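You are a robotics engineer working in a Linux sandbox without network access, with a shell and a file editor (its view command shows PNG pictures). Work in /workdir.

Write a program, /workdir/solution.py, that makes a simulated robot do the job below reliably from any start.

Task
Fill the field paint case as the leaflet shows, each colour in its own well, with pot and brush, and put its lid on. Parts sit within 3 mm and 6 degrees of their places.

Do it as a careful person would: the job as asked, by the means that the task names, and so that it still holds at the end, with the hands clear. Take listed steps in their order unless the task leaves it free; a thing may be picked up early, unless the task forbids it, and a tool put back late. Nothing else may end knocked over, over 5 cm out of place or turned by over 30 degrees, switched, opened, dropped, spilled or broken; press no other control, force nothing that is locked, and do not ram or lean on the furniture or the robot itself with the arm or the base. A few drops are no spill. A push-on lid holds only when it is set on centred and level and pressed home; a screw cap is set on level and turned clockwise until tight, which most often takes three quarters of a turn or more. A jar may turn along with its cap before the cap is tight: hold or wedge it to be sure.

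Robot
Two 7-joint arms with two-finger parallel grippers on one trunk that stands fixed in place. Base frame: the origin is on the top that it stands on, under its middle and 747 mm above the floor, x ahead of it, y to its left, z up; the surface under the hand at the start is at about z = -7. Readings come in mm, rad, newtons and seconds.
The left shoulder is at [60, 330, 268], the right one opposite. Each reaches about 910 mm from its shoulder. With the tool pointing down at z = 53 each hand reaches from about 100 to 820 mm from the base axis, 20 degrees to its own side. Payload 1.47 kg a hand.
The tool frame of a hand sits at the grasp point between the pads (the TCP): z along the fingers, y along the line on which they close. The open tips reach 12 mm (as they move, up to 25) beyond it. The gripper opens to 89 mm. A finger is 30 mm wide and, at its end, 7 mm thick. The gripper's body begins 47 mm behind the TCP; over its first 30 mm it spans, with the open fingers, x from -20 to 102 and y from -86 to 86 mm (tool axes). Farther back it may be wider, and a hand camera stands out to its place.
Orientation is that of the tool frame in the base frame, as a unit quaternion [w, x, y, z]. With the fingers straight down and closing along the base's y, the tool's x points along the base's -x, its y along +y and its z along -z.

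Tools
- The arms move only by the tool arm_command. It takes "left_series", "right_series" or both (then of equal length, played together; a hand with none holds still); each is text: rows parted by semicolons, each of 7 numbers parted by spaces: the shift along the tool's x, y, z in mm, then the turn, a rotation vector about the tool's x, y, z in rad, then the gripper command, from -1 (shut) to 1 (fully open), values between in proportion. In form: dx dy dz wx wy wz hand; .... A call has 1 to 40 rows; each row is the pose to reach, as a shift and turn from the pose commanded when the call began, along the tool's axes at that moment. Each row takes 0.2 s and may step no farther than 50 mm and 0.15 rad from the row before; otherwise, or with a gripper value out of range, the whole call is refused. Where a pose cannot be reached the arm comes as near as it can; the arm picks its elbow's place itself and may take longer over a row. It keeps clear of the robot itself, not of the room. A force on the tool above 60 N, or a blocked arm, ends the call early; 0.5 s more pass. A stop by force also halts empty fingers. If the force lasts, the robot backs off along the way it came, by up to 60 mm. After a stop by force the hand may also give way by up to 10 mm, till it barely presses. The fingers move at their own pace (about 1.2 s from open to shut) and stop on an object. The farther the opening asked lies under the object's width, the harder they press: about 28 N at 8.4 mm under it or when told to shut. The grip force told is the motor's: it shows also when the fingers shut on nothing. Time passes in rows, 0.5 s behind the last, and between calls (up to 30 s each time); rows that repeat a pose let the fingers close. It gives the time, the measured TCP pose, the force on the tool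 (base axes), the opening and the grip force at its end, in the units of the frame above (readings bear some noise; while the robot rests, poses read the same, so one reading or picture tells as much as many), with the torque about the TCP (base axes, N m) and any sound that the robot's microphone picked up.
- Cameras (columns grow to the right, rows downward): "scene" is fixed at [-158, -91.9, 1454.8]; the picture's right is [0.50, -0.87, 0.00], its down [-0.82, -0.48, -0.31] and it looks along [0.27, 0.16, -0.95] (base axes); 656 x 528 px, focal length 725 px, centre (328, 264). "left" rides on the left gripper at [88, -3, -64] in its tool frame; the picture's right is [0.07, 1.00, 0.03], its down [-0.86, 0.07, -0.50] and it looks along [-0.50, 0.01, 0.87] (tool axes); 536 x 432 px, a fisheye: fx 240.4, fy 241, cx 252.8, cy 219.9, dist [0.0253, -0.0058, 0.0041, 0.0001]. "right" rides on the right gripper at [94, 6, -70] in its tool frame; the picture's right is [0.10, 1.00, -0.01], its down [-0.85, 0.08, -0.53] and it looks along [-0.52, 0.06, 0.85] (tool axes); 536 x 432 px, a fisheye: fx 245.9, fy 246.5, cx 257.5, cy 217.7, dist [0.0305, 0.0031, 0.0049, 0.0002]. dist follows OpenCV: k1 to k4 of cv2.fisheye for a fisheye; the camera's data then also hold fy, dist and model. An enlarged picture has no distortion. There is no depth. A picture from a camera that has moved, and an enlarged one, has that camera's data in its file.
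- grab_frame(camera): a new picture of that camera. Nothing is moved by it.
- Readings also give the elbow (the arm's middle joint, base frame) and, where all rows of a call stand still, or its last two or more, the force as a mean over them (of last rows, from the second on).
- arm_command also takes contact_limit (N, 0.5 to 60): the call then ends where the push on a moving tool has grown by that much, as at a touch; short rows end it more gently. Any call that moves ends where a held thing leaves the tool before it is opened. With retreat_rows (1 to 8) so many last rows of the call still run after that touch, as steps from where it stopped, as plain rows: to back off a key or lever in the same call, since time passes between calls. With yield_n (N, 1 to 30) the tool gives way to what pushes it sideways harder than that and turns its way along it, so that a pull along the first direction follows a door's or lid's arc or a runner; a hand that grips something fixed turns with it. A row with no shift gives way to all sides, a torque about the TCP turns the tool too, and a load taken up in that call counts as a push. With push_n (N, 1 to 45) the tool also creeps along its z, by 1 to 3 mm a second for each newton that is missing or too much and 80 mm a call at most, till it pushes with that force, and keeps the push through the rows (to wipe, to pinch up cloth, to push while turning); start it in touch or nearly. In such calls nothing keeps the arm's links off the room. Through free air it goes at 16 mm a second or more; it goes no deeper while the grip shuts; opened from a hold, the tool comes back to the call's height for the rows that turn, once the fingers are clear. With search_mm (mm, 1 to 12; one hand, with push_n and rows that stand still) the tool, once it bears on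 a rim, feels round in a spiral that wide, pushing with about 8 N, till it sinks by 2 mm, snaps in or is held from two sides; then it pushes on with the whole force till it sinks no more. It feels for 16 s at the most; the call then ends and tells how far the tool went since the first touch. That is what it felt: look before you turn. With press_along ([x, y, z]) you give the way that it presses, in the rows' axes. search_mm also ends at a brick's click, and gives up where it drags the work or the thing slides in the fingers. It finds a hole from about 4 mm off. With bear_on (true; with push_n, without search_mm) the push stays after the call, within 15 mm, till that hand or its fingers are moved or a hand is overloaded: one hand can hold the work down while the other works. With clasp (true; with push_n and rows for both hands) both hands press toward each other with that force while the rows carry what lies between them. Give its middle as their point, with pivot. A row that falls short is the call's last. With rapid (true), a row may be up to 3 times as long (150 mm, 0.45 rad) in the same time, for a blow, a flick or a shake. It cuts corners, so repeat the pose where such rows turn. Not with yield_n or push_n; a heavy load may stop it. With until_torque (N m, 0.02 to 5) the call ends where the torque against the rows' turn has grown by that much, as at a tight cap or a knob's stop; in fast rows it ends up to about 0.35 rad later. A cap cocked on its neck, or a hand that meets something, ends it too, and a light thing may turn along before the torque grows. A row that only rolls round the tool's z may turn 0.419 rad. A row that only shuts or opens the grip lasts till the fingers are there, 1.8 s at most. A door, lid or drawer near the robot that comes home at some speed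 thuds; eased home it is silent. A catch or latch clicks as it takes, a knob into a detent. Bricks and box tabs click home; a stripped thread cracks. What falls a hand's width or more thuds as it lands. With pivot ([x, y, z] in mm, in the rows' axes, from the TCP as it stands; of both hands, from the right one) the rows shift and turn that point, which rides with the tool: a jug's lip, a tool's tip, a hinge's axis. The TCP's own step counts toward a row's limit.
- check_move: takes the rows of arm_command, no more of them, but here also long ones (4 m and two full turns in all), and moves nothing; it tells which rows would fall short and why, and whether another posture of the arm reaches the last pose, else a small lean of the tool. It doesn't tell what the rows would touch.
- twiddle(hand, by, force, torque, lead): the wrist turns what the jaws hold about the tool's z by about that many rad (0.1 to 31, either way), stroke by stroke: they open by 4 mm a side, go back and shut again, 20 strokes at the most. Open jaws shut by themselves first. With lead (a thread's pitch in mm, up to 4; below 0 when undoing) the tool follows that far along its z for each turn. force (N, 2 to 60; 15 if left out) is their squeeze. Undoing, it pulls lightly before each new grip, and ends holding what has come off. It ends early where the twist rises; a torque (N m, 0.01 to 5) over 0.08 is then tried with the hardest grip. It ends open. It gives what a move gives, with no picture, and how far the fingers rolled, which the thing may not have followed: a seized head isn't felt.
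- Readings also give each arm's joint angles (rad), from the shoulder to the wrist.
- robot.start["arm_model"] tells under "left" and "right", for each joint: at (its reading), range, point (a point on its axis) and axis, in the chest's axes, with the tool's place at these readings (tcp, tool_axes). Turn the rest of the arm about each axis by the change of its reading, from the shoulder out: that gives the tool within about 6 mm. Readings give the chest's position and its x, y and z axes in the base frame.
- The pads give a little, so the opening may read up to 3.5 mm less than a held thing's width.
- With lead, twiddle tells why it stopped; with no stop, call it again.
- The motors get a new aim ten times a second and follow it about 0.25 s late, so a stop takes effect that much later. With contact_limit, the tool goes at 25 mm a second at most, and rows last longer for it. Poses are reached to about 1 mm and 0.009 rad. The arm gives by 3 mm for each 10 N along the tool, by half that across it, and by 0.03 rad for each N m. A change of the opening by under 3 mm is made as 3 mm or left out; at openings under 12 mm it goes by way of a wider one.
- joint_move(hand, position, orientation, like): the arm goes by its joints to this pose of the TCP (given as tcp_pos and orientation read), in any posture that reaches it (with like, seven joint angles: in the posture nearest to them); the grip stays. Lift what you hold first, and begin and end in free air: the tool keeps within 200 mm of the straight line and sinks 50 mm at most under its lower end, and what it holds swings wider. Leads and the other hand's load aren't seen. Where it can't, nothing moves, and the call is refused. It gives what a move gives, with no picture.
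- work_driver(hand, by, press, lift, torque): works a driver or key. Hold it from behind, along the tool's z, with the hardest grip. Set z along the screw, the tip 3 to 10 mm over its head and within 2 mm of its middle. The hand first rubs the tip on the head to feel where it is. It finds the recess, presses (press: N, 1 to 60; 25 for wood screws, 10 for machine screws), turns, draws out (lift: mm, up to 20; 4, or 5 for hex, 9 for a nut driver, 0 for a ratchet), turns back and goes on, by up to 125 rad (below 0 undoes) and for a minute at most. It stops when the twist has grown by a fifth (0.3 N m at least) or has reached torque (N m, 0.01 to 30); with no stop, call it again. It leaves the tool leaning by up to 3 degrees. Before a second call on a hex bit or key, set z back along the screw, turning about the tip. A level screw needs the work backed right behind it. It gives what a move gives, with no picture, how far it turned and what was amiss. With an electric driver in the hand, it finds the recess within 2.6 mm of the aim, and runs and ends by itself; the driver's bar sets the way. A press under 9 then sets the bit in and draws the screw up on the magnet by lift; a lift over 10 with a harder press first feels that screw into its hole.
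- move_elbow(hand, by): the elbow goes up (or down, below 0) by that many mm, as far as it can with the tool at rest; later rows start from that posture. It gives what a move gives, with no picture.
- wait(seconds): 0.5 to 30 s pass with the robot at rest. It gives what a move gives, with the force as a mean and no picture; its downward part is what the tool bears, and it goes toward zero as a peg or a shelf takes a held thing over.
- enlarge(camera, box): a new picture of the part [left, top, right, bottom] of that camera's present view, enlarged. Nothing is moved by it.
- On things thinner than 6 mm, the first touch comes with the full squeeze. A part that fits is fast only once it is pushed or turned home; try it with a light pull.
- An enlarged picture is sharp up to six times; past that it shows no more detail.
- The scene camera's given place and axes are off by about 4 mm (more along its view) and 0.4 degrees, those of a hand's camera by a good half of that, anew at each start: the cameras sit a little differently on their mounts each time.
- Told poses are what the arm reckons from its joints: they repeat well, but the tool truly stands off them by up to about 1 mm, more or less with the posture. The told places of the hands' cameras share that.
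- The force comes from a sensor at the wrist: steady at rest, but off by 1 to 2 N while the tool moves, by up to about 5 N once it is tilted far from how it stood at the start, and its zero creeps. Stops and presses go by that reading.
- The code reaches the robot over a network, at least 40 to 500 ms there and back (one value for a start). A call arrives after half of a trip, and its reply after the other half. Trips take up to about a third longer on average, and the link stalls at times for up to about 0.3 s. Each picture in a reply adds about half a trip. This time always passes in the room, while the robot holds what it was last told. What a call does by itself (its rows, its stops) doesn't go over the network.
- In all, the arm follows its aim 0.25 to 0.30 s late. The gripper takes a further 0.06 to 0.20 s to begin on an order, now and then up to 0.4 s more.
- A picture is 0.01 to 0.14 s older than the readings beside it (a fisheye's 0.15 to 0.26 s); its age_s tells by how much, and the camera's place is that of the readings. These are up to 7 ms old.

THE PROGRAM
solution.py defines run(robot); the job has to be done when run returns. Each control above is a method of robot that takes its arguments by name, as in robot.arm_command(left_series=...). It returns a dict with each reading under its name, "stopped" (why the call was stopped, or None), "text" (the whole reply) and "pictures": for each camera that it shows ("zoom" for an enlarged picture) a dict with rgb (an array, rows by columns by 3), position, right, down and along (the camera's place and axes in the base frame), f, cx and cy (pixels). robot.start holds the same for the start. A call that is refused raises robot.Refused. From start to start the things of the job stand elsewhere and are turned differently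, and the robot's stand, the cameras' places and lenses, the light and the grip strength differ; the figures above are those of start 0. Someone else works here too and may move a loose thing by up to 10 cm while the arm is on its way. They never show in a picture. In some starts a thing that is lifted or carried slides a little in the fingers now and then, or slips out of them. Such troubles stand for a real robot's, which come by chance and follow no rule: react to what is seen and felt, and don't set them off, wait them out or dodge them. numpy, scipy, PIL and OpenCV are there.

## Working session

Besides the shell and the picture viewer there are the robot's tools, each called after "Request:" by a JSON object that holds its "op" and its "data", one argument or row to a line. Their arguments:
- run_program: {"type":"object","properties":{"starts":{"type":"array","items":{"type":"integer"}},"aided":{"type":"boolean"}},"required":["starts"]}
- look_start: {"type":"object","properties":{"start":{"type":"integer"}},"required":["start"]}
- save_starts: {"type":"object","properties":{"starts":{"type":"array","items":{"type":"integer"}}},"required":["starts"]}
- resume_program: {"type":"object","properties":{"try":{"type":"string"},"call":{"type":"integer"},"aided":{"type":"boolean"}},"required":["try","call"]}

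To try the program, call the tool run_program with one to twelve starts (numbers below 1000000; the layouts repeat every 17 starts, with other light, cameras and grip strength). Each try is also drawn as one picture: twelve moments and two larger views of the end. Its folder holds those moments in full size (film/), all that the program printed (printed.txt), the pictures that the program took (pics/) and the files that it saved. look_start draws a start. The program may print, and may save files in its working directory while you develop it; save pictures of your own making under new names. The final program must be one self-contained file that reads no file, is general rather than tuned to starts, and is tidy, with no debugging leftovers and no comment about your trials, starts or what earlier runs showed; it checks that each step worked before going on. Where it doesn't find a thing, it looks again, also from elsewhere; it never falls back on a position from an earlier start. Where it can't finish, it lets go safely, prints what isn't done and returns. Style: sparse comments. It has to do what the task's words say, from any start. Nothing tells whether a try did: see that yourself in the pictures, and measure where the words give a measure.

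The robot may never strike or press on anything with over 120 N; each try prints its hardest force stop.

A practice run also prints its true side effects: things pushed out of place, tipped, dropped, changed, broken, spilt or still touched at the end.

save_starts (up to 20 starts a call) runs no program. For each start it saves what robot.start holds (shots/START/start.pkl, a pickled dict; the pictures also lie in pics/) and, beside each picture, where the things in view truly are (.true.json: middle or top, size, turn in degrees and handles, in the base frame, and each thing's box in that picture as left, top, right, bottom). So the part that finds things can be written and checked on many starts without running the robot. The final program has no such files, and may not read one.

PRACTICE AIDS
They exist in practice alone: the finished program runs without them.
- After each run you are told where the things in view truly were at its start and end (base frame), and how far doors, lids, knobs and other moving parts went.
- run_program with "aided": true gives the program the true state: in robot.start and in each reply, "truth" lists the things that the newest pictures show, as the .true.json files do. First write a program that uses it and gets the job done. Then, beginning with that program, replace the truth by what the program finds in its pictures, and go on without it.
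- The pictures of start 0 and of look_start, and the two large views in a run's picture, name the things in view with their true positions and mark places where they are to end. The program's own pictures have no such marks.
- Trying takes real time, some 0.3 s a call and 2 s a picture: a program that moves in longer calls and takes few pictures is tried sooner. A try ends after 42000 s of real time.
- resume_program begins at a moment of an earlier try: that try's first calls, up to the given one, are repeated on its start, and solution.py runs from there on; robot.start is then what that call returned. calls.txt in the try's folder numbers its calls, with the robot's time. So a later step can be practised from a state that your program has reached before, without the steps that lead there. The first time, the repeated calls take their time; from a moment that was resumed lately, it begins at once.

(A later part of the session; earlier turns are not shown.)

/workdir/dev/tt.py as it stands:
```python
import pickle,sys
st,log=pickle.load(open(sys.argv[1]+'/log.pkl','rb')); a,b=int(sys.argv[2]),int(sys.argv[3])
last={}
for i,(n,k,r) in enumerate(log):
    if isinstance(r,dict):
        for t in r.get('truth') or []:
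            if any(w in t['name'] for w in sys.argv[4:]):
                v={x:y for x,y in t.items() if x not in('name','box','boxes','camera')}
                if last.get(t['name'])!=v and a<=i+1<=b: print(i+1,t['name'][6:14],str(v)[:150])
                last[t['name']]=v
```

```bash
cd /workdir; cat src/g_room.py src/f_parts.py
```

```text
# ---------------------------------------------------------------- the room and the ways through it

MAST_BOXES = round_boxes(52, -20, 115) + [([-300, -45, 0], [10, 45, 600])]
BASE_BOXES = round_boxes(42, -20, 330)
BASE_BERTH = round_boxes(62, -20, 170) + round_boxes(78, 170, 330)
SIDE_REACH, TALLEST_PART, PILE_HEIGHT = 730.0, 30.0, 90.0
HOVER, SWING_SAG, WIDE_BERTH = 35.0, 50.0, 35.0


class Room:
    """What stands about, as far as it has been seen."""

    def __init__(self, arms):
        self.arms, self.scale = arms, 1.0
        self.case = self.board = self.leaflet = None
        self.parts, self.clutter = [], []
        self.case_in_doubt = True
        self.board_top = self.table_top = 0.0

    def on_board(self, points, margin=0.0):
        return (abs(self.board.inv(points)[..., :2]) < np.multiply(BOARD_SIZE, self.scale) / 2 - margin).all(-1)

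    def in_case(self, points):
        return (abs(self.case.inv(points)[..., :2]) < np.multiply(CASE_INNER, self.scale) / 2).all(-1)

    def floor(self, points, margin=0.0):
        outside = np.where(self.on_board(points, margin), self.board_top, self.table_top)
        return np.where(self.in_case(points), self.case.p[2], outside)

    def settled(self, part, seen):
        """The seen pose, rid of such an error in distance as a picture leaves."""
        pose, ray = seen.pose, seen.pose.p - seen.view.camera.p
        points = pose(grid(*np.linspace(part.low, part.high, 9).T))
        gap, doubt = (points[:, 2] - self.floor(points, 4.0)).min(), (norm(ray) - 170) / 25
        return pose + -gap * ray / ray[2] if -max(doubt, 0.0) < gap < max(doubt, 2.5) else pose

    def tall_things(self, base=BASE_BERTH):
        things = [blocks(MAST_BOXES)] + [blocks(base, Pose(arm.shoulder * [1, 1, 0])) for arm in self.arms]
        return things + ([blocks([SHEET_BOX], self.leaflet)] if self.leaflet else [])

    @property
    def carrier(self):
        return next((arm for arm in self.arms if arm.part), None)

    def other(self, arm):
        return self.arms[arm is self.arms[0]]

    def keep_out(self, arm, headroom=0.0, berth=0.0):
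        """What a travelling hand stays out of: the other arm, and all that could lie on the table."""
        top = self.board_top + TALLEST_PART + headroom
        other_arm = round_boxes(62 + berth, -290, -100) + round_boxes(96 + berth, -100, 100)
        things = self.tall_things() + [blocks([([-2e3, -2e3, -99], [2e3, 2e3, top])]),
                                       blocks(other_arm, Pose(self.other(arm).shoulder))]
        if self.board:
            side = BOARD_SIZE[0] * self.scale / 2 + 50
            things.append(blocks([([side, -900, 0], [2e3, 900, PILE_HEIGHT]),
                                  ([-2e3, -900, 0], [-side, 900, PILE_HEIGHT])], self.board.at_height(self.table_top)))
        return np.concatenate(things + self.part_blocks())

    def place(self, part):
        return self.case @ part.seat if part.seated else part.pose

    def part_blocks(self, without=None):
        left_out = [without] + [arm.part for arm in self.arms]
        return [blocks(part.boxes, self.place(part)) for part in self.parts if not part.lost and part not in left_out]

    def wall_boxes(self):
        (x, y), (inner_x, inner_y) = np.array(CASE_OUTER) / 2, np.array(CASE_INNER) / 2
        walls = [(-x, -y, x, -inner_y), (-x, inner_y, x, y), (-x, -y, -inner_x, y), (inner_x, -y, x, y)]
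        return self.scale * np.array([([*wall[:2], -CASE_FOOT], [*wall[2:], CASE_TOP]) for wall in walls])

    def case_walls(self):
        return blocks(self.wall_boxes(), self.case)

    def has_room(self, part, pose):
        """Whether the part could lie there, allowing for the errors of sight."""
        points = pose(corners(part.low, part.high))
        things = np.concatenate(self.part_blocks(part) + [self.case_walls()])
        return (points[:, 2] - self.floor(points, 4.0)).min() > -6 and clearance(blocks(part.boxes, pose), things) > -3

    def standing_things(self, without, base=BASE_BERTH):
        return np.concatenate(self.tall_things(base) + self.clutter + self.part_blocks(without) + [self.case_walls()])

    def obstacles(self, without, base=BASE_BOXES):
        floors = [blocks([([-2e3, -2e3, -99], [2e3, 2e3, self.table_top])])]
        for size, pose in ((BOARD_SIZE, self.board), (CASE_INNER, self.case)):
            x, y = np.multiply(size, self.scale) / 2
            floors.append(blocks([([-x, -y, -30], [x, y, 0])], pose))
        return np.concatenate(floors + [self.standing_things(without, base)])

    def sideways(self, points):
        return abs((self.case or Pose().spun(-90)).inv(points)[..., 0])

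    def suits(self, arm, joints):
        """The arm stays over the work area, where there is no wall, and its wrist well above it."""
        pivots, now = arm.forward(joints)[1], arm.forward(arm.joints)[1]
        limit = max(SIDE_REACH if self.case else 0, self.sideways(arm.shoulder) + 45, self.sideways(now).max() + 5)
        return self.sideways(pivots).max() < limit and joints[1] > min(-1.15, arm.joints[1] - 0.02) and pivots[5, 2] > 130

    def reaches(self, arm, *poses):
        return all(joints is not None and self.suits(arm, joints) for joints in map(arm.solve, poses))

    def route(self, arm, goal, by_joints=False):
        """Stops (pose, joint angles) in free air, from above the hand to above the goal; or None."""
        keep_out = self.keep_out(arm, SWING_SAG if by_joints else 0.0, WIDE_BERTH)

        def above(pose):
            inward = unit((arm.station(arm.front_heading(pose), 400, 0).p - pose.p) * [1, 1, 0])
            for rise, shift in sorted(grid(range(0, 200, 10), (0, 25, 50, 80, 120, 160, 210)), key=sum):
                stop = pose + rise * Z + shift * inward
                if clearance(arm.body(stop), keep_out) >= 6 and (rise + shift == 0 or self.reaches(arm, stop)):
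                    return stop
            return None

        def in_front(pose):
            R = about(Z, arm.sense * arm.front_heading(pose) - bearing(pose.p - arm.shoulder))
            return Pose(arm.shoulder - R @ arm.shoulder, R) @ pose

        def along(postures, step):
            for start, end in zip(postures, postures[1:]):
                count = int((abs(end - start) * [1, 1, 1, 0.7, 0.5, 0.5, 0.3]).max() / step) + 1
                yield from ((arm.forward(joints)[0], joints) for joints in np.linspace(start, end, count + 1)[1:])

        first, last = above(arm.aim) or arm.aim.at_height(max(arm.aim.p[2], self.board_top + 130)), above(goal)
        if last is None or not self.reaches(arm, last, goal):
            return None
        start = arm.joints if first.near(arm.aim, 1, 1) or arm.solve(first) is None else arm.solve(first)
        least = min(3.0, clearance(arm.body(first), keep_out) - 1)
        detours = ([end + 50 * Z for end in (first, last)], [in_front(end) for end in (first, last)],
                   [arm.station(arm.front_heading(end), 400, 220) for end in (first, last)])
        longest = [detours[1][0], *detours[2], detours[1][1]]
        for between in [[]] + [some for both in detours for some in (both[1:], both[:1], both)] + [longest]:
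            postures = [start] + [arm.solve(stop) for stop in (*between, last)]
            if all(joints is not None for joints in postures) and all(
                    self.suits(arm, joints) and clearance(arm.body(pose), keep_out) >= least
                    for pose, joints in along(postures, 0.05)):
                stops = list(along(postures, 1.2 if by_joints else 0.1))
                return [(first, start), *stops[:-1], (last, postures[-1])]
        return None


def strain(arm, pose):
    """A cost for turning the wrist far from mid-range."""
    return (wrap(pose.yaw - arm.outward(pose.p)) / 55) ** 2


class Planner:
    """Chooses grips, and the poses in which held parts are let go."""

    def __init__(self, room):
        self.room = room

    def fits(self, obstacles, tool, grip, margin, least):
        fingers = np.array(finger_boxes(grip.width, grip.spread)) + margin * np.array([-X - Y, X + Y])
        return clearance(blocks([*fingers, *HAND_BOXES], tool), obstacles, 2.0) >= least

    def corrected(self, part, grip, planned):
        """The tool pose for the part as last seen, yielding toward the planned one where room is short; or None."""
        wanted = part.pose @ grip.tool + isinstance(part, Pan) * grip.arm.overreach * Z
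        obstacles = self.room.obstacles(part)
        for tool in [wanted] + steps(wanted, [planned @ grip.tool], 0.5, 1.0):
            if tool.near(wanted, 3.5, 6) and self.fits(obstacles, tool, grip, 0.0, -0.5):
                return tool
        return None

    def open_grips(self, part, pose, square):
        """The grips that a hand can take, cheapest first."""
        room, options = self.room, []
        obstacles = room.obstacles(part, BASE_BERTH if square else BASE_BOXES)
        for grip, arm in itertools.product(part.grips(pose, square), room.arms):
            tool = pose @ grip.tool
            outside = abs(room.board.inv(tool([110, 0, -70]))[0]) - BOARD_SIZE[0] * room.scale / 2
            failures = part.failures(arm, tool)
            cost = strain(arm, tool) + max(0.0, outside - 50) / 10 + norm(tool.p - arm.shoulder) / 100
            cost += 20 * failures + 10 * max(0, part.stopovers[arm] - 2)
            for spread, risk in ((8.0, 0), (5.0, 3), (3.0, 12), (2.0, 25)) if failures < 2 else ():
                options.append(grip._replace(cost=grip.cost + cost + risk, arm=arm, spread=spread))
        out_of_reach, given = Counter(), set()
        for grip in sorted(options, key=lambda grip: grip.cost):
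            tool = pose @ grip.tool
            kind = grip.arm, tool.R.round(2).tobytes()
            if out_of_reach[kind] < 5 and (grip.arm, grip.tool) not in given \
                    and self.fits(obstacles, tool, grip, 0.7 * (grip.spread - 3), 0.8):
                given.add((grip.arm, grip.tool))
                if room.reaches(grip.arm, tool, tool.backed(HOVER)):
                    yield grip
                else:
                    out_of_reach[kind] += 1

    def seating(self, arm, part, held, width):
        """The cost of putting the part in when it is held so, and its pose in the case; or None."""
        room, options = self.room, []
        things = room.standing_things(part)
        hand = finger_boxes(width - 6, 4.0) + HAND_BOXES
        for twin in part.twins:
            place = part.seat @ Pose(R=twin)
            tool = room.case @ place @ held.inv
            tips = tool(grid((-15, 15), (-width / 2 - 9, width / 2 + 9), [tip_reach(width)]))
            short = room.case.p[2] + 0.7 - tips[:, 2].min()
            if short > (5.5 if isinstance(part, Brush) else 1.3):
                continue
            place, tool = place + max(short, 0) * Z, tool + max(short, 0) * Z
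            spare = clearance(blocks(hand, tool), things, 3.0)
            if spare > -0.5 and room.reaches(arm, tool, tool + HOVER * Z):
                cramp = max(0.0, abs(norm((tool.p - arm.shoulder)[:2]) - 455) - 205) / 5
                at_hand = arm.part is part and arm.aim.near(tool, 90, 20)
                options.append((strain(arm, tool) + cramp + 2 * (3 - spare) + (180 - tool.tilt) - 5 * at_hand, place))
        return min(options, key=lambda option: option[0], default=None)

    def direct_grips(self, part, pose):
        """The grips with which the part can go straight to its seat, best first."""
        waiting = []
        for grip in self.open_grips(part, pose, True):
            while waiting and waiting[0].cost <= grip.cost:
                yield waiting.pop(0)
            seating = self.seating(grip.arm, part, part.like(grip.tool.inv, Pose(R=FINGERS_DOWN)), grip.width)
            if seating:
                waiting = sorted(waiting + [grip._replace(cost=grip.cost + seating[0])], key=lambda grip: grip.cost)
        yield from waiting

    def grips_for(self, part):
        """Grips that serve for the seat, then those that help to right the part, then any that frees it."""
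        yield from self.direct_grips(part, part.pose)
        helpful, others = {}, []
        for grip in self.open_grips(part, part.pose, False):
            kind = grip.arm, grip.tool.R.round(2).tobytes()
            if kind not in helpful:
                helpful[kind] = any(self.stopovers(grip.arm, part, grip.tool.inv, grip.width, anyhow=False))
            if helpful[kind]:
                yield grip
            else:
                others.append(grip)
        yield from others

    def free_spots(self, part):
        room = self.room
        radius = norm(part.high[:2])
        spots = room.board(grid(np.arange(-350, 351, 25), np.arange(-125, 126, 25), [0]))
        spots = spots[room.on_board(spots, min(radius + 15, 60)) & ~room.in_case(spots)]
        things, taken = room.standing_things(part), []
        for spot in sorted(spots, key=lambda spot: norm(spot - part.pose.p)):
            if all(norm(spot - other) > 45 for other in taken) and \
                    clearance(blocks(round_boxes(max(radius, 45), 0, 40), Pose(spot)), things) > 0:
                taken.append(spot)
                yield spot

    def landings(self, arm, part, held, width, slant):
        """Tool poses that set the part on the board at this slant; best those from which it can go to its seat."""
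        room, hand = self.room, finger_boxes(width, 6.0) + HAND_BOXES
        things = room.standing_things(part)
        second_best = []
        for spot, yaw in itertools.product(self.free_spots(part), (0, 45, -45, 90, -90, 135, -135)):
            lying = Pose(spot, about(Z, arm.outward(spot) + yaw)) @ slant
            lying += (spot[2] - lying(corners(part.low, part.high))[:, 2].min()) * Z
            tool = lying @ held.inv
            if norm((spot - arm.shoulder)[:2]) > 250 and clearance(blocks(hand, tool), things) > 6 \
                    and not part.failures(arm, tool) and room.reaches(arm, tool, tool + 45 * Z, tool.backed(HOVER)):
                if slant.tilt > 45 or any(self.direct_grips(part, lying.levelled().at_height(spot[2] - part.low[2]))):
                    yield tool
                elif len(second_best) < 12:
                    second_best.append(tool)
                else:
                    break
        yield from reversed(second_best)

    def stopovers(self, arm, part, held, width, anyhow=True):
        """Tool poses that leave the part upright, or on its side if it was upside down, or else anyhow."""
        slants = {pitch: Pose(R=FINGERS_DOWN @ about(Y, pitch) @ held.R) for pitch in range(-20, 61, 2)}
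        slack = 8 if anyhow else 0
        upright = sorted((slant for pitch, slant in slants.items() if pitch <= 50 and slant.tilt < 32 + slack),
                         key=lambda slant: slant.tilt)
        sideways = sorted((slant for slant in slants.values() if part.pose.tilt > 120 and abs(slant.tilt - 90) < 12 + slack),
                          key=lambda slant: abs(slant.tilt - 90))
< truncated lines 274-298 >
...:, 0].min(0), self.boxes[:, 1].max(0)
        self.seat = Pose(np.multiply(place, scale))
        self.pose, self.lost = None, True
        self.felt_home = self.seated = False
        self.thickness = min(self.high - self.low)
        self.failed_poses, self.stopovers, self.cramps = [], Counter(), 0

    def failures(self, arm, tool):
        """How often taking the part or setting it down has failed with the tool about there."""
        return sum(arm is other and tool.near(pose, 12, 15) for other, pose in self.failed_poses)

    def surroundings(self, pose):
        return pose(corners(self.low - [self.margin, self.margin, 0], self.high + [self.margin, self.margin, 0]))

    def guesses(self, view, middle, radius):
        """Poses worth a fit, for a part that stands at the height of middle or is perched on something there."""
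        for perch in self.perches:
            yield from likely_places([view], self.outline, middle[2] + perch - self.low[2], middle - radius, middle + radius,
                                     self.cell, self.yaws, 1 if perch else 3)

    def fit(self, view, guess, give=NEARBY):
        finest = max(self.finest, 1.1 / view.density(guess.p))
        reaches = [reach for reach in (3 * self.cell, 1.5 * self.cell, 0.7) if reach > finest] + [finest]
        return Sighting(*self.outline.fit([view], guess, reaches, give), view, None)

    def fit_held(self, view, guess, pads):
        seen = self.fit(view, guess)
        if seen.quality > 0.55:
            return seen
        slips = [pads @ Pose([x, 0, z], about(Y, pitch)) @ pads.inv for x, z, pitch in grid((-5, 0, 5), (0, 4), (-15, 0, 15))]
        return best_of(self.fit(view, slip @ guess) for slip in slips)

    def squared(self, seen):
        """The sighting with the part lying flat on a face, if the picture allows that as well."""
        pose = seen.pose
        upward = max([*pose.R.T, *-pose.R.T], key=lambda axis: axis[2])
        R = turn(unit(np.cross(upward, Z)) * np.arccos(min(upward[2], 1.0)))
        top = pose.p + upward * (abs(upward @ pose.R) @ self.high)
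        flat = self.fit(seen.view, Pose(top + R @ (pose.p - top), R @ pose.R), LEVEL)
        return flat if flat.quality > seen.quality - 0.04 else seen

    def is_only_a_well(self, seen, case, expected):
        return False

    def crossed(self, sightings):
        return sightings[0]

    def like(self, pose, other):
        """The same placement, turned as nearly like the other as the part's symmetry allows."""
        return min((pose @ Pose(R=twin) for twin in self.twins), key=lambda twin: twin.apart(other)[1])

    def near_seat(self, case, mm, degrees):
        return self.like(self.pose, case @ self.seat).near(case @ self.seat, mm, degrees)

    def sits(self, case):
        return self.near_seat(case, 2.3, 4.0)

    def grips(self, pose, square):
        """Ways to take the part as it lies. Square ones leave its foot free for the seat."""
        if square:
            options = grid((0, 7, -7), (0, 2, -2, 5, -5), (0, 1, 2, 3))
        else:
            options = grid(self.pitches, range(-16, 17, 4), (0, 2.5, 5.5, 9))
        for cost, handle, half in self.handles(square):
            half = np.multiply(half, self.scale)
            face = grid(np.linspace(-0.9, 0.9, 7), [0], np.linspace(-0.95, 0.95, 20)) * half
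            tips = grid((-15, 15), (-half[1] - 9, half[1] + 9), [0])
            up = Z if square else (pose @ handle).R[2]
            for pitch, shift, back in options:
                pads = Pose(R=FINGERS_DOWN @ about(Y, pitch)) @ Pose(shift * X)
                lean = 180 - (pose @ handle @ pads).tilt
                if lean > 62:
                    continue
                room = (pads(tips) @ up).min() + abs(up) @ half - (self.foot if square else 2.5)
                pads = pads.backed(back - min(room / -(pads.R[:, 2] @ up), 6.0))
                local = pads.inv(face)
                share = np.mean((abs(local[:, 0]) < 14) & (local[:, 2] < 0))
                if share >= (0.25 if square else 0.18):
                    effort = cost + 30 * max(0.0, 0.6 - share) + 0.2 * abs(shift) + back + lean / 8 + square * abs(pitch)
                    yield Grip(effort, handle @ pads.backed(tip_reach(2 * half[1])), 2 * half[1])

    def corner(self, sides):
        return np.r_[sides * self.high[:2], self.low[2]]

    def way_in(self, sides):
        """Poses in the seat's frame: one corner dips in and finds the walls, then the rest follows."""
        corner, (length, width, _) = self.corner(sides), self.high - self.low
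        tilt = self.rise * np.array([-sides[1] / width, sides[0] / length, 0])
        low = self.depth - self.engaged
        for out, height, tilted in ((-self.inset, self.depth + 2.5, 1), (-self.inset, low, 1), (1.0, low, 1),
                                    (1.3, low, 0), (0, -0.5, 0)):
            R = turn(tilted * tilt)
            yield Pose(corner + np.r_[out * sides, height] - R @ corner, R)


class Pan(Part):
    def __init__(self, number, scale, colour):
        half = np.array(PAN_SIZE) / 2
        super().__init__(f"pan {number + 1}", scale, pan_outline(scale), [(-half, half)],
                         [*WELLS[number], half[2] - WELL_DEPTH])
        self.colour, self.underside = colour, underside_outline(scale)

    def guesses(self, view, middle, radius):
        for quad in even_patches(view, middle[2] + PAN_SIZE[2] * self.scale):
            yield from pan_guesses(view, quad, middle[2], self.scale)
        for place in likely_places([view], self.underside, middle[2] + self.high[2], middle - radius, middle + radius,
                                   1.5, range(0, 180, 6), int(radius / 12)):
            yield place @ Pose(R=about(Y, 180))

    def fit(self, view, guess, give=NEARBY):
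        pose, quality, _, _ = super().fit(view, guess, give)
        if unit(pose.inv(view.camera.p))[2] < -0.3 and not self.shows_underside(view, pose):
            quality *= 0.5
        return Sighting(pose, quality, view, pan_colour(view, pose, self.scale))

    def shows_underside(self, view, pose):
        """The underside has no colour, and is as light as its border."""
        middle = view.colours(pose(grid((-6, 0, 6), (-10, 0, 10), [self.low[2]])))
        ring = [point - 0.5 * out + self.low * Z for point, out in rectangle(2 * self.high[:2])]
        border = view.colours(pose(ring))
        return len(middle) and len(border) and np.median(middle.min(1) - 0.65 * middle.max(1)) > 0 \
            and np.median(middle) > 0.75 * np.median(border)

    def is_only_a_well(self, seen, case, expected):
        """Among the wells, a toppled pan is believed only where it was seen before."""
        top = seen.pose(PAN_RIM * Z)
        ray = top - seen.view.camera.p
        if seen.pose.tilt > 50:
            return not self.like(seen.pose, expected).near(expected, norm(ray) / 15, 25)
        spot = case.inv(top + ray * (case.p[2] - 1.5 - top[2]) / ray[2])
        lengthwise = abs(seen.pose.R[:, 1] @ case.R[:, 0]) < 0.12
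        return seen.quality < 0.62 and lengthwise and norm(np.multiply(WELLS, self.scale) - spot[:2]).min() < 3.5

    def handles(self, square):
        """Places for the pads: the cost, a frame whose y is the closing line, and half the size there."""
        width, length, height = np.array(PAN_SIZE) / 2
        for spin in (0, 180):
            yield 0, Pose().spun(spin), (width, length, height)
            yield 8, Pose().spun(spin + 90), (length, width, height)
            for side in () if square else (-1, 1):
                yield 25, Pose().spun(spin + side * bearing((length, width))), (4, np.hypot(width, length), height)
            if not square:
                yield 30, Pose(R=about(X, spin - 90)), (width, height, length)


class Pot(Part):
    twins = [about(Z, spin) for spin in range(0, 360, 30)]
    foot, likely, sure = 6.5, 0.55, 0.58

    def __init__(self, scale):
        super().__init__("pot", scale, pot_outline(scale), round_boxes(POT_RADIUS, -POT_HEIGHT / 2, POT_HEIGHT / 2),
                         [*POT_WELL, POT_HEIGHT / 2 - WELL_DEPTH])
        self.whole = whole_pot_outline(scale)

    def tumbles(self, views, middle, radius):
        """Poses worth a fit, for a pot that lies anyhow at the height of middle."""
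        for place in likely_places(views, self.outline, middle[2] + self.high[2], middle - radius, middle + radius, 2.0, [0], 5):
            yield from (place, place @ Pose(R=about(Y, 180)))
            for yaw, shift in grid(range(0, 360, 30), (-10, 0, 10)):
                yield place.at_height(middle[2] + self.high[0]).spun(yaw) @ Pose(shift * X, about(Y, 90))

    def fit(self, view, guess, give=NEARBY):
        """The rim's two edges are easily taken for each other, so a middling fit is shaken."""
        if guess.tilt > 70:
            return Sighting(*self.whole.fit([view], guess, (3, 1.5), SLIDING), view, None)
        seen = super().fit(view, guess, give)
        for _ in range(2):
            if 0.35 < seen.quality < 0.7 and give == NEARBY:
                ray = seen.pose(self.high * Z) - view.camera.p
                shifts = [shift + farther * ray for shift, _ in circle(1.5, count=6) for farther in (-0.08, 0.08)]
                seen = best_of([seen] + [Part.fit(self, view, seen.pose + shift) for shift in shifts])
        return seen

    def is_only_a_well(self, seen, case, expected):
        """The empty well is blue inside."""
        rings = seen.pose([[point + self.high * Z for point, _ in circle(radius)] for radius in (10, 25)])
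        inside, outside = np.median(sample(seen.view.warm, seen.view.project(rings)), 1)
        return inside < min(outside, 15) - 22

    def like(self, pose, other):
        return pose.spun((pose.inv @ other).yaw)

    def corner(self, sides):
        return super().corner(unit(sides))

    def handles(self, square):
        for twin in self.twins:
            yield 0, Pose(R=twin), (8, POT_RADIUS, POT_HEIGHT / 2)


class Brush(Part):
    twins = [about(X, roll) for roll in (0, 8, -8, 14, -14)]
    foot, pitches = 1.4, (0, 15, -15, 30)
    cell, finest, yaws, perches = 2.0, 2.2, range(0, 180, 6), [0]
    push, looks = 0.0, 3

    def __init__(self, scale, tip_to_pot):
        half = np.array(BRUSH_SIZE) / 2
        super().__init__("brush", scale, brush_outline(scale), [(-half, half)], [*SLOT, half[2] - WELL_DEPTH])
        self.seat = self.seat.spun(0 if tip_to_pot else 180)
        self.ferrule = ferrule_outline(scale)

    def likeness(self, view, pose):
        """How well the colours along the axis agree: a red handle, gold before it and no red behind it."""
        xs = np.arange(-BRUSH_SIZE[0] / 2 - 11, FERRULE + 16, 2.0)
        pixels = view.project(pose(grid(xs, (-3, 0, 3), [0]) * self.scale)).reshape(-1, 3, 2)
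        _, green, blue = sample(view.rgb, pixels).mean(1).T
        red = sample(view.red, pixels).max(1) > 35
        agrees = np.where(xs > FERRULE, ~red & (green > 1.35 * blue), red == (xs > -BRUSH_SIZE[0] / 2))
        return np.where(view.shows(pixels[:, 1]), agrees, 0.6).mean()

    def fit(self, view, guess, give=NEARBY):
        """One picture tells neither the height nor the tilt of so thin a thing."""
        pose = super().fit(view, guess, RESTING).pose
        slid = [pose @ Pose(x * X, about(Z, spin)) for x in sorted(range(-60, 61, 4), key=abs) for spin in (0, 180)]
        seen = super().fit(view, max(slid, key=lambda pose: self.likeness(view, pose)), RESTING)
        return seen._replace(quality=seen.quality * min(1.0, self.likeness(view, seen.pose) / 0.8) ** 3)

    def fit_held(self, view, guess, pads):
        """The jaws shade the handle and keep it straight, but it may slide along itself."""
        slid = (self.ferrule.fit([view], guess @ Pose(x * X), (5, 2.5, 1.2), SLIDING) for x in range(-16, 17, 8))
        return Sighting(*best_of(slid), view, None)

    def squared(self, seen):
        return seen

    def crossed(self, sightings):
        """One sighting out of several from different sides, which fix height and tilt."""
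        best = max(sightings, key=lambda seen: seen.quality)
        rays = [unit(seen.pose.p - seen.view.camera.p) for seen in sightings]
        if np.ptp([bearing((ray @ best.pose.R)[:0:-1] * -1) for ray in rays]) < 15:
            return best
        across = [1.01 * np.eye(3) - np.outer(ray, ray) for ray in rays]
        middle = np.linalg.solve(sum(across), sum(weight @ seen.pose.p for weight, seen in zip(across, sightings)))
        pose, quality = self.outline.fit([seen.view for seen in sightings], Pose(middle, best.pose.R), (8, 4, self.finest))
        note("crossed", len(sightings), pose.p, quality, rel(best.pose, self.like(pose, best.pose)), [round(bearing((ray @ best.pose.R)[:0:-1] * -1)) for ray in rays])
        return best._replace(pose=pose, quality=quality) if quality > self.sure else best

    def like(self, pose, other):
        _, y, z = pose.R.T @ other.R[:, 2]
        return pose @ Pose(R=turn(np.arctan2(-y, z) * X))

    def handles(self, square):
        """The hand's camera tells the brush's place best from the side of its tip."""
        half = 12, BRUSH_SIZE[1] / 2, BRUSH_SIZE[2] / 2
        for x, (spin, cost) in itertools.product(range(-44, 5, 6), ((180, 0), (0, 20))):
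            yield cost + abs(x + 8) / 3, Pose(x * self.scale * X).spun(spin), half

    def way_in(self, sides):
        return [Pose(6 * Z), Pose(-0.7 * Z)]


class Lid(Part):
    foot, pitches = 4.0, (0, 15, -15, 30)
    inset, engaged, rise, depth = 2.0, 3.0, 4.5, LID_FOOT - LID_THICK
    cell, yaws = 2.5, range(0, 180, 4)
    push, vantage = 44.0, (-40, 0, -60)

    def __init__(self, scale):
        (x, y), (window_x, window_y) = np.array(CASE_OUTER) / 2, np.array(WINDOW_SIZE) / 2
        knob = np.array(KNOB_SIZE) / 2
        bars = [(-x, -y, x, -window_y), (-x, window_y, x, y), (-x, -y, -WINDOW_X - window_x, y),
                (WINDOW_X + window_x, -y, x, y), (window_x - WINDOW_X, -y, WINDOW_X - window_x, y)]
        boxes = [([*bar[:2], -LID_FOOT], [*bar[2:], 0]) for bar in bars]
        boxes += [([-x, -y, -LID_FOOT], [x, y, -LID_THICK]), (knob * [-1, -1, 0], knob * [1, 1, 2])]
        super().__init__("lid", scale, lid_outline(scale), boxes, [0, 0, CASE_TOP + LID_THICK])
        self.thickness = KNOB_SIZE[0] * scale

    def sits(self, case):
        """The lid hides the case, but only lies this low with its foot inside the walls."""
        seat, rim = case @ self.seat, corners(self.low, self.high)
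        offsets = self.like(self.pose, seat)(rim) - seat(rim)
        return norm(offsets).max() < 8 and abs(offsets[:, 2]).max() < 2.5

    def handles(self, square):
        width, length, height = np.array(KNOB_SIZE) / 2
        for spin in (0, 180):
            yield 0, Pose(height * self.scale * Z).spun(spin + 90), (length, width, height)
            yield 25, Pose(height * self.scale * Z).spun(spin), (width, length, height)
```

```bash
cd /workdir; grep -n "brush" runs/037_start12/notes.txt | cut -c1-200 | head -70; ls runs/037_start12/pics | tail -8
```

```text
25:#118 t121 exam brush [387.4   76.42   6.07] 0.86 0.00 [ 0.   0.1  0.  -0.   0.  -0. ]
291:#893 t930 exam brush [387.48  76.42   6.25] 0.88 0.00 [ 4.  -2.6 -0.   0.  -0.   0. ]
292:#897 t935 exam brush [387.48  76.42   6.25] 0.85 0.00 [-1.8  3.2  0.  -0.   0.   0.1]
293:#901 t939 exam brush [387.48  76.42   6.25] 0.89 0.00 [-2.1 -2.6 -0.  -0.  -0.  -0. ]
295:#903 t939 grip brush left 7.46 11.07 8.00 [   7.8    0.   -20.8   -0.    -0.  -180. ]
296:#909 t946 exam brush [387.83  75.68  12.4 ] 0.88 0.39 [-0.1 -0.2 -0.  -0.  -0.  -0.2]
298:#917 t956 FORCED DROP brush [225.07 -16.35  69.93]
299:#918 t958 TROUBLE forced drop of brush
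300:#929 t970 exam brush [238.13 -20.71   6.25] 0.86 0.00 [-0.3  0.1  0.  -0.   0.   0. ]
301:#933 t974 exam brush [238.15 -20.38   6.25] 0.84 0.00 [ 3.5  5.1  0.  -0.   0.  -0.2]
302:#937 t979 exam brush [238.15 -20.38   6.25] 0.79 0.00 [-3.5 -4.5  0.  -0.   0.   0.1]
303:#941 t982 exam brush [238.15 -20.38   6.25] 0.84 0.00 [ 5.4 -3.   0.  -0.   0.   0. ]
305:#941 t982 TROUBLE there is no room to take the brush
306:#947 t996 exam brush [238.03 -20.85   6.25] 0.86 0.00 [-0.2 -0.   0.   0.   0.   0. ]
307:#951 t1000 exam brush [237.99 -20.6    6.25] 0.84 0.00 [ 3.5  5.3  0.  -0.   0.  -0.2]
308:#955 t1005 exam brush [237.99 -20.6    6.25] 0.79 0.00 [-3.7 -4.5  0.  -0.   0.   0.1]
309:#959 t1008 exam brush [237.99 -20.6    6.25] 0.84 0.00 [ 5.  -3.   0.  -0.   0.   0.1]
318:<run_path>.Cramped: there is no room to take the brush
987_zoom.json
987_zoom.png
991_zoom.json
991_zoom.png
995_zoom.json
995_zoom.png
999_zoom.json
999_zoom.png
```

```bash
cd /workdir; cat src/h_scout.py; cat dev/lib.py dev/pp.py
```

```text
# ---------------------------------------------------------------- moving about and looking

LOOKS = (350, (0, 45, -45, 90, -90, 135, -135)), (300, (70, -70, 115, -115, 20, -20))


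class Scout:
    """Takes the hands about the room and keeps its picture up to date."""

    def __init__(self, room):
        self.room = room
        self.sides = itertools.cycle((0, 90, -90))

    def park(self, arm):
        room = self.room
        outward = np.clip(560 - room.sideways(arm.shoulder), -20, 300) if room.case else 0
        if not arm.parked:
            goal = arm.station(-np.degrees(np.arcsin(outward / 330)), 330, 240)
            if not self.go(arm, goal):
                raise Trouble(f"the {arm.name} arm cannot make room")
            arm.parked = True

    def follow(self, arm, goal, by_joints):
        route = self.room.route(arm, goal, by_joints)
        if route is None:
            return False
        arm.parked = False
        if by_joints:
            risen = arm.aim.near(route[0][0], 1, 1) or arm.glide([route[0][0]])
            arrived = risen and all(arm.swing(*stop) for stop in route[1:])
        else:
            arrived = arm.glide([pose for pose, _ in route], goal)
        if arrived and not arm.aim.near(goal, 1, 1):
            arrived = arm.can_follow([goal])
            if arrived:
                arm.way_back = [goal, arm.aim] if norm((goal.p - arm.aim.p)[:2]) > 60 else []
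                arm.approach(goal)
        return arrived

    def go(self, arm, goal):
        """By preference a load goes low and by rows, an empty hand high and by the joints."""
        arm.back_out()
        return any(self.follow(arm, goal, by_joints) for by_joints in (not arm.part, bool(arm.part)))

    def travel(self, arm, goal):
        """Go there with the other arm out of the way; tells whether there was a way."""
        if not self.room.reaches(arm, goal):
            return False
        self.park(self.room.other(arm))
        return arm.may_stand(goal) and self.go(arm, goal)

    def face(self, target, distance, yaws=LOOKS[0][1], pitches=(10, 0, 20, -10, 30, -20, -30), arms=None):
        """Bring a hand's camera before the target, by the earliest choices that work; gives that arm, or None."""
        arms = sorted(arms or self.room.arms, key=lambda arm: norm(arm.shoulder - target))
        ranks = itertools.product(range(len(arms)), range(len(yaws)), range(len(pitches)))
        for rank in sorted(ranks, key=lambda rank: np.dot(rank, (6, 0.5, 1))):
            arm, yaw, pitch = arms[rank[0]], yaws[rank[1]], pitches[rank[2]]
            goal = arm.viewpoint(target, distance, arm.outward(target) + yaw, pitch)
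            if clearance(arm.body(goal), self.room.keep_out(arm, berth=WIDE_BERTH)) > 0 and self.travel(arm, goal):
                arm.grip(arm.opening if arm.part else FULL_GAP)
                return arm
        return None

    def aslant(self, target, radius):
        """Gives the arm each time that its camera looks at the target from another side."""
        for side in itertools.islice(self.sides, 3):
            yaws = side + np.array([0, 25, -25, 50, -50])
            yield from filter(None, [self.face(target, 170 + radius, yaws, (-15, -5, 5, 15, 30, -25))])

    def case_edges(self):
        room = self.room
        return case_outline(room.scale, [part.seat.p[:2] / room.scale for part in room.parts if part.seated])

    def fit_case(self, views, middle, radius, yaws, give):
        outline = self.case_edges()
        places = likely_places(views, outline, middle[2], middle - radius, middle + radius, 2.5, yaws)
        return best_of(outline.fit(views, place, (12, 6, 3, 1.5, 1), give) for place in places)

    def overviews(self):
        """Wide pictures: about the case's last place, then of the whole table."""
        room = self.room
        arms = [room.carrier] if room.carrier else room.arms
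        near = (self.face(room.case.p, *look, arms=arms) for look in (LOOKS if room.case else ()))
        far = (self.travel(arm, arm.station(heading, 470, 340)) and arm for heading in (40, 0) for arm in arms)
        for arm in filter(None, itertools.chain(near, far)):
            yield [arm.picture((left, -1.1), (left + 1.45, 0.35)) for left in (-1.3, -0.15)]

    def find_case(self):
        room = self.room
        middle = np.array([350, 0, room.case.p[2] if room.case else BOARD_THICK + CASE_FOOT])
        yaws = room.case.yaw + np.arange(-80, 81, 4) if room.case else range(0, 360, 4)
        for views in self.overviews():
            case, quality = self.fit_case(views, middle, np.array([280, 600, 0]), yaws, RESTING if room.board else LEVEL)
            note("find case", quality, case.p, case.yaw)
            if quality > 0.5:
                room.case, room.case_in_doubt = case, False
                return
        raise Trouble("the case is not to be seen")

    def case_view(self, arm, margin=10.0):
        x, y = np.multiply(CASE_OUTER, self.room.scale) / 2 + margin
        return arm.look(self.room.case(corners([-x, -y, 0], [x, y, CASE_TOP])))

    def calibrate(self, arm, scale=None):
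        """Measure the camera's mount on the empty case, by sight and then by touch."""
        room, views, poses = self.room, [], []
        for distance, yaws, pitches in ((330, (0, -30, 30, -70), (0, 10, -10, 20, -20, 30)),
                                        (190, (-75, -50), (0, -15, 15, -30)), (190, (0, -20), (-28, -15, 35)),
                                        (150, (0, 20), (0, 8, -8, 16, -16)), (190, (75, 50), (0, -15, 15, -30))):
            if self.face(room.case.p, distance, yaws, pitches, [arm]):
                view = self.case_view(arm)
                pose, quality = self.fit_case([view], room.case.p, 40, room.case.yaw + np.arange(-4, 5, 2), FREE)
                if quality > 0.6:
                    views.append(view)
                    poses.append(pose)
                    room.case = pose.levelled()
        if len(views) < 3:
            raise Trouble(f"the {arm.name} camera does not make out the case")
        *result, miss = calibrate(views, poses, arm.mount, room.scale, scale)
        note("calib", arm.name, len(views), miss, result[2] * 246)
        if miss > 1.5:
            raise Trouble(f"the {arm.name} camera's views of the case disagree")
        arm.mount, room.case, room.scale = result
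        arm.mount += self.height_error(arm) * Z

    def height_error(self, arm):
        """By how much the camera sees the case too high, as the finger tips feel it."""
        room = self.room
        arm.grip(14)
        pokes = [room.case @ Pose([x, y, tip_reach(arm.gap)], about(Z, spin) @ FINGERS_DOWN)
                 for x, y in ((75, -35), (84, 44)) for spin in (0, 180)]
        for poke in sorted(pokes, key=lambda poke: round(strain(arm, poke) / 3)):
            if room.reaches(arm, poke) and self.travel(arm, poke + HOVER * Z):
                poke = room.case.inv @ poke
                arm.pause()
                self.see_case(arm)
                poke = room.case @ poke
                arm.approach(poke + 8 * Z)
                touched = arm.move(poke + -5 * Z, mm=1.5, contact_limit=3)
                error = poke.p[2] - arm.pose.p[2]
                arm.move(poke + HOVER * Z)
                if touched:
                    note("touch", error)
                    room.case += -error * Z
                    return error
        return 0.0

    def without_parts(self, view, arm):
        for part in self.room.parts:
            if not part.lost and part is not arm.part:
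                view.hide_boxes(part.boxes, self.room.place(part))
        return view

    def see_case(self, arm):
        room, view = self.room, self.without_parts(self.case_view(arm), arm)
        guess = room.case
        for least in (0.6, 0.45):
            case, quality = self.case_edges().fit([view], guess, (4, 2, 1, 0.6), LEVEL)
            note("case", quality, rel(room.case, case))
            if quality > least and abs(case.p[2] - room.case.p[2]) < 4:
                room.case = case
                return
            guess = self.fit_case([view], room.case.p, 25, room.case.yaw + np.arange(-8, 9, 2), RESTING)[0]
        room.case_in_doubt = True
        raise Trouble("the case is not where it was")

    def examine(self, arm, part, place, give=NEARBY):
        """The sightings of such a part in a close picture of that place, best first."""
        view = arm.look(part.surroundings(place))
        for other in self.room.parts:
            if other.seated and other is not part and type(other) is type(part):
                view.hide(self.room.place(other)(corners(other.high * [-1, -1, 1], other.high)), 1.0)
        foot = place.at_height(place(corners(part.low, part.high))[:, 2].min()).p
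        guesses = [place, *part.guesses(view, foot, part.margin)]
        sightings = sorted((part.fit(view, guess, give) for guess in guesses), key=lambda seen: -seen.quality)
        note("exam", part.name, place.p, sightings[0].quality, sightings[0].pose.tilt, rel(place, sightings[0].pose))
        return [seen for seen in sightings if seen.quality > part.sure and not self.is_mirage(part, seen, place)]

    def is_mirage(self, part, seen, expected):
        """Print on the leaflet and the wells of the case can look like parts."""
        room = self.room
        if room.in_case(seen.pose.p):
            return part.is_only_a_well(seen, room.case, expected)
        return room.leaflet.inv(seen.pose.p)[2] < 0

    def cross_check(self, pan, seen):
        """The sighting as a look from another side bears it out, or None."""
        ray = unit(seen.pose.p - seen.view.camera.p)
        for arm in self.aslant(seen.pose.p, norm(pan.high)):
            view = arm.look(pan.surroundings(seen.pose))
            if unit(seen.pose.p - view.camera.p) @ ray < 0.94:
                guesses = [seen.pose + depth * ray for depth in range(-20, 21, 5)]
                pose, quality = best_of(pan.outline.fit([seen.view, view], guess, (3, 1.5, 0.6)) for guess in guesses)
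                note("cross", pan.name, seen.quality, quality, pose.p, pose.tilt, self.room.has_room(pan, pose))
                real = quality > pan.sure and self.room.has_room(pan, pose)
                return Sighting(pose, quality, view, pan_colour(view, pose, pan.scale)) if real else None
        return None

    def find_tumbled(self, pot, target):
        """A pot that has tumbled stands out only in pictures from several sides. Tells whether it was found."""
        room, views = self.room, []
        for arm in self.aslant(target, 130):
            views.append(self.without_parts(arm.look(np.array([target + point for point, _ in circle(120)])), arm))
            views[-1].hide_boxes(room.wall_boxes(), room.case)
        if len(views) < 2:
            return False
        fits = (pot.whole.fit(views, guess, (8, 4, 2, 1), NEARBY) for guess in pot.tumbles(views, target, 110))
        pose, quality = best_of(fit for fit in fits if fit[1] > 0.6 and room.has_room(pot, fit[0]))
        note("tumbled", quality, pose and (pose.p, pose.tilt))
        if pose:
            pot.pose, pot.lost = pot.like(pose, pose.levelled()), False
        return bool(pose)

    def scan(self, target, kinds, distance, yaws):
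        """Look the table over around the target. Gives the picture, and what it shows that was not known."""
        arm = self.face(target, distance, yaws)
        if arm is None:
            return None, []
        view = arm.look(np.array([target + point for point, _ in circle(0.48 * distance)]))
        found = []
        for kind in kinds:
            known = [self.room.place(part).p for part in self.room.parts if type(part) is type(kind) and not part.lost]
            rough = [kind.fit(view, guess) for guess in kind.guesses(view, target, 0.5 * distance)]
            for seen in sorted(rough, key=lambda seen: -seen.quality):
                apart = [norm(view.project(place) - view.project(seen.pose.p)) / view.density(place) for place in known]
                if seen.quality > kind.likely and min(apart, default=99) > 8 and not self.is_mirage(kind, seen, seen.pose):
                    known.append(seen.pose.p)
                    close = [new for new in self.examine(arm, kind, seen.pose) if norm(new.pose.p - seen.pose.p) < 20]
                    found += [(kind, new) for new in close[:1]]
        return view, found

    def table_places(self, second_look):
        columns, rows = ((-450, -225, 0, 225, 450), (-220, -10, 170)) if second_look else ((-340, -110, 120, 350), (-140, 105))
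        places = [self.room.case([x, y, -CASE_FOOT]) for k, x in enumerate(columns) for y in rows[::(-1) ** k]]
        return [np.maximum(place, [100, -2e3, -2e3]) for place in places]

    def survey(self):
        """Find the board and every part; gives the sightings of the pans."""
        room, views, pans, others = self.room, [], [], {}
        pan, *singles = room.parts[len(WELLS) - 1:]
        for second_look in (False, True):
            for target in self.table_places(second_look):
                wanted = [part for part in singles if part not in others or others[part].quality < 0.7]
                if second_look and len(pans) >= len(WELLS) and len(others) == len(singles):
                    break
                view, found = self.scan(target, [pan] + wanted, *LOOKS[second_look])
                views += [view] if view else []
                for kind, seen in found:
                    if kind is not pan:
                        others[kind] = max(seen, others.get(kind, seen), key=lambda seen: seen.quality)
                    elif not room.in_case(seen.pose.p):
                        same = [old for old in pans if norm((old.pose.p - seen.pose.p)[:2]) < 11]
                        pans = [old for old in pans if all(old is not twin for twin in same)]
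                        pans.append(max(same + [seen], key=lambda seen: seen.quality))
        self.find_board(views)
        for part, seen in others.items():
            self.record(part, seen)
        self.find_clutter(views, [(pan, seen.pose) for seen in pans] + [(part, part.pose) for part in others])
        return pans

    def record(self, part, seen):
        inside = self.room.in_case(seen.pose.p)
        if part.felt_home or not inside:
            seen = part.squared(seen)
        seen = seen._replace(pose=part.like(seen.pose, (part.pose or seen.pose).levelled()))
        part.pose, part.lost = seen.pose if part.felt_home and inside else self.room.settled(part, seen), False

    def find_board(self, views):
        room = self.room
        room.board_top = room.case.p[2] - CASE_FOOT * room.scale
        room.table_top = room.board_top - BOARD_THICK * room.scale
        outline = board_outline(room.scale)
        places = likely_places(views, outline, room.board_top, room.case.p - 120, room.case.p + 120, 4.0,
                               room.case.yaw + np.arange(-15, 16, 1.0))
        room.board, quality = best_of(outline.fit(views, place, (10, 5, 2.5), RESTING) for place in places)
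        note("board", quality, rel(room.case, room.board))
        if quality < 0.3:
            raise Trouble("the board under the case is not to be made out")

    def find_clutter(self, views, known):
        """Note the wooden bits on the board, such as the brush's rests, as obstacles."""
        room, cell, height = self.room, 2.0, 10.0
        xs, ys = (np.arange(12 - half, half - 12, cell) for half in np.multiply(BOARD_SIZE, room.scale) / 2)
        places = room.board(grid(xs, ys, [height - 2])).reshape(len(xs), len(ys), 3)
        votes = np.zeros(places.shape[:2])
        for view in views:
            view.hide(room.case(corners([-125, -80, -CASE_FOOT], [125, 80, CASE_TOP]) * room.scale))
            for part, pose in known:
                view.hide(pose(corners(part.low, part.high)), 1.0)
            pixels = view.project(places)
            shown, warmth = view.shows(pixels), sample(view.warm, pixels)
            if shown.any():
                votes += shown * np.sign(warmth - np.median(warmth[shown]) - 22)
        _, _, patches, _ = cv2.connectedComponentsWithStats(np.uint8(votes > 0))
        for y, x, length, width, area in patches[1:]:
            if 3 <= area < 150:
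                low = np.array([xs[x] - cell / 2, ys[y] - cell / 2, 0])
                room.clutter.append(blocks([(low, low + [width * cell, length * cell, height])], room.board))
        note("clutter", [c[0, :2, :2].ravel().round() for c in room.clutter])

    def read_leaflet(self):
        """Gives the wells' colours, and whether the brush's tip points to the pot."""
        room = self.room
        for x, distance in ((165, 260), (165, 340), (30, 320), (-110, 320), (300, 320), (-250, 320)):
            target = room.case([x, 265, 30])
            for arm in sorted(room.arms, key=lambda arm: norm(arm.shoulder - target)):
                yaw = wrap(room.case.yaw + 90 - arm.outward(target))
                if self.face(target, distance, yaw + np.array([0, 25, -25, 50, -50]), (-24, -14, -4), [arm]):
                    plan = read_plan(arm.picture((-0.5, -0.6), (0.5, 0.3)))
                    if plan:
                        colours, tip_to_pot, room.leaflet = plan
                        note("leaflet", tip_to_pot, rel(room.case, room.leaflet))
                        return colours, tip_to_pot
        raise Trouble("the leaflet's picture from above is not to be seen")


import glob,sys,pickle
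sys.path.insert(0,'/workdir/dev')
from mont import mont
from tr import truth
exec(''.join(open(f).read() for f in sorted(glob.glob('/workdir/src/*.py'))))
np.set_printoptions(precision=2,suppress=True,linewidth=170)
class Fake:
    Refused=KeyError
    def __init__(s,n): s.start=pickle.load(open(f'/workdir/shots/{n}/start.pkl','rb'))
def load_view(k):
    v=View(k,Pose(*k['cam']),Pose(*k['tool'])); v.hidden=np.unpackbits(k['hidden'])[:v.hidden.size].reshape(v.hidden.shape).copy(); v.tag=k['tag']; v.raw=k['rgb']; v.arm=k['arm']; return v
class End(BaseException): pass
class Replay:
    """feeds a run's recorded replies; VIEWS[call] = View"""
    class Refused(Exception): pass
    def __init__(s,run,upto=10**6):
        s.run=run; s.start,s.log=pickle.load(open(run+'/log.pkl','rb')); s.n=0; s.upto=upto
        s.pics=iter(sorted(glob.glob(run+'/pics/*_zoom.png'),key=lambda f:int(f.split('/')[-1].split('_')[0])))
    def __getattr__(s,name):
        def f(**k):
            if s.n>=min(len(s.log),s.upto): raise End('end')
            n,k0,r=s.log[s.n]; s.n+=1
            if n!=name: raise End(f'diverged at {s.n}: {n} vs {name}')
            if isinstance(r,str): raise s.Refused(r)
            if name=='enlarge': r=dict(r,pictures={'zoom':dict(r['pictures']['zoom'],rgb=cv2.imread(next(s.pics))[:,:,::-1].copy())})
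            return r
        return f
def replay(run,upto=10**6,own=True,show=False,keep=0,extra=''):
    """own: use the run's solution.py, else the present one. Gives globals, with ROOM, VIEWS, FRAMES (locals by function name)."""
    text=open(run+'/solution.py' if own else '/workdir/solution.py').read().split('# ---- dev recorder')[0]
    R=Replay(run,upto); G={'VIEWS':{}}; exec(compile(text+extra,'sol','exec'),G)
    G['Job'].finish=lambda s:0
    G['rel']=rel; G['note']=lambda *a: show and print('#%d'%R.n,*['%.2f'%v if isinstance(v,float) else v for v in a])
    init=G['View'].__init__; rinit=G['Room'].__init__
    def i2(self,p,*a):
        init(self,p,*a); self.raw=p['rgb']
        if R.n>=keep: G['VIEWS'][R.n]=self
    def r2(self,*a): rinit(self,*a); G['ROOM']=self
    G['View'].__init__=i2; G['Room'].__init__=r2
    try: G['run'](R)
    except End as e:
        print(e); tb=e.__traceback__; G['FRAMES']={}
        while tb: G['FRAMES'][tb.tb_frame.f_code.co_name]=dict(tb.tb_frame.f_locals); tb=tb.tb_next
    return G
def rel(a, b):
    d = a.inv @ b; return np.r_[d.p, np.degrees(turn_vector(d.R))].round(1)
def draw(v,outline=None,pose=None,reach=0.5):
    im=v.raw.copy(); im[v.hidden>0]//=2
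    if outline:
        for q in v.project(pose(outline.visible(pose.inv(v.camera.p))[0])): cv2.circle(im,(int(q[0]*16),int(q[1]*16)),12,(255,0,0),-1,shift=4)
        for q in outline.match(v,pose,reach)[1]: cv2.circle(im,(int(q[0]*16),int(q[1]*16)),12,(0,255,0),-1,shift=4)
    return im
def logged_view(run,call,_c={}):
    """a View straight from the log, with the told camera pose"""
    if run not in _c: _c[run]=pickle.load(open(run+'/log.pkl','rb'))[1]
    log=_c[run]; pics=sorted(glob.glob(run+'/pics/*_zoom.png'),key=lambda f:int(f.split('/')[-1].split('_')[0]))
    idx=[i+1 for i,l in enumerate(log) if l[0]=='enlarge' and not isinstance(l[2],str)]; r=log[call-1][2]
    p=dict(r['pictures']['zoom'],rgb=cv2.imread(pics[idx.index(call)])[:,:,::-1].copy()); v=View(p,camera_pose(p),None); v.raw=p['rgb']; v.truth={t['name']:t for t in r.get('truth') or []}; return v
import pickle,sys,glob,cv2
sys.path.insert(0,'/workdir/dev'); from mont import mont
run=sys.argv[1]; st,log=pickle.load(open(run+'/log.pkl','rb'))
pics=sorted(glob.glob(run+'/pics/*_zoom.png'),key=lambda f:int(f.split('/')[-1].split('_')[0]))
idx=[i+1 for i,l in enumerate(log) if l[0]=='enlarge' and not isinstance(l[2],str)]
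ims=[]
for c in map(int,sys.argv[2:]):
    j=min(range(len(idx)),key=lambda j:abs(idx[j]-c)); im=cv2.imread(pics[j])[:,:,::-1].copy(); cv2.putText(im,str(idx[j]),(5,25),0,0.8,(255,255,0),2); ims.append(im)
mont(ims,min(3,len(ims)))
```

```bash
cd /workdir; python3 dev/pp.py runs/037_start12 947 951 955 959; python3 dev/tt.py runs/037_start12 915 961 brush | tail -4;  python3 dev/tt.py runs/037_start12 915 961 case | tail -2; head -12 runs/037_start12/notes.txt | cut -c1-200
```

```text
915 avel bru {'centre': [388.0, 75.0, 48.0], 'size': [121.0, 11.0, 11.0], 'yaw': -80.0, 'tilt': 1, 'foot_top_z': [42.0, 53.0]}
916 avel bru {'centre': [387.0, 75.0, 47.0], 'size': [121.0, 11.0, 11.0], 'yaw': -80.0, 'tilt': 1, 'foot_top_z': [42.0, 53.0]}
917 avel bru {'centre': [239.0, -20.0, 15.0], 'size': [121.0, 11.0, 11.0], 'yaw': -85.0, 'tilt': 81, 'foot_top_z': [9.0, 21.0]}
#2 t4 CHECK right hand would fall short: row 1 (row 1: joint 7 at its end (1 is at the shoulder); short by 261.0 mm and 1.501 rad; another posture of the arm reaches the last pose)
#6 t8 find case 0.67 [270.13 -48.72   2.42] -80.00
#32 t34 calib left 5 0.56 240.94
#39 t43 case 0.79 [ 0.4  0.   0.1 -0.   0.   0.1]
#42 t49 touch -0.28
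#71 t79 calib right 5 0.58 240.94
#78 t86 case 0.71 [-0.1 -0.  -0.2  0.  -0.  -0.1]
#81 t91 touch -0.13
#87 t98 leaflet True [200.7 257.8  26.9  60.3  -0.1   0. ]
#95 t110 exam pan 12 [172.42 198.45   7.35] 0.82 0.36 [ 0.2 -0.4  0.5 -0.5 -0.5 -0.2]
#96 t110 exam pan 12 [165.4  268.06   9.27] 0.72 0.38 [-0.7  0.7 -2.7 -0.   1.2  0. ]
#101 t115 exam pan 12 [294.11 254.84   8.57] 0.69 1.42 [ 0.3  0.1  0.1  2.3 -0.4 -0.6]
```

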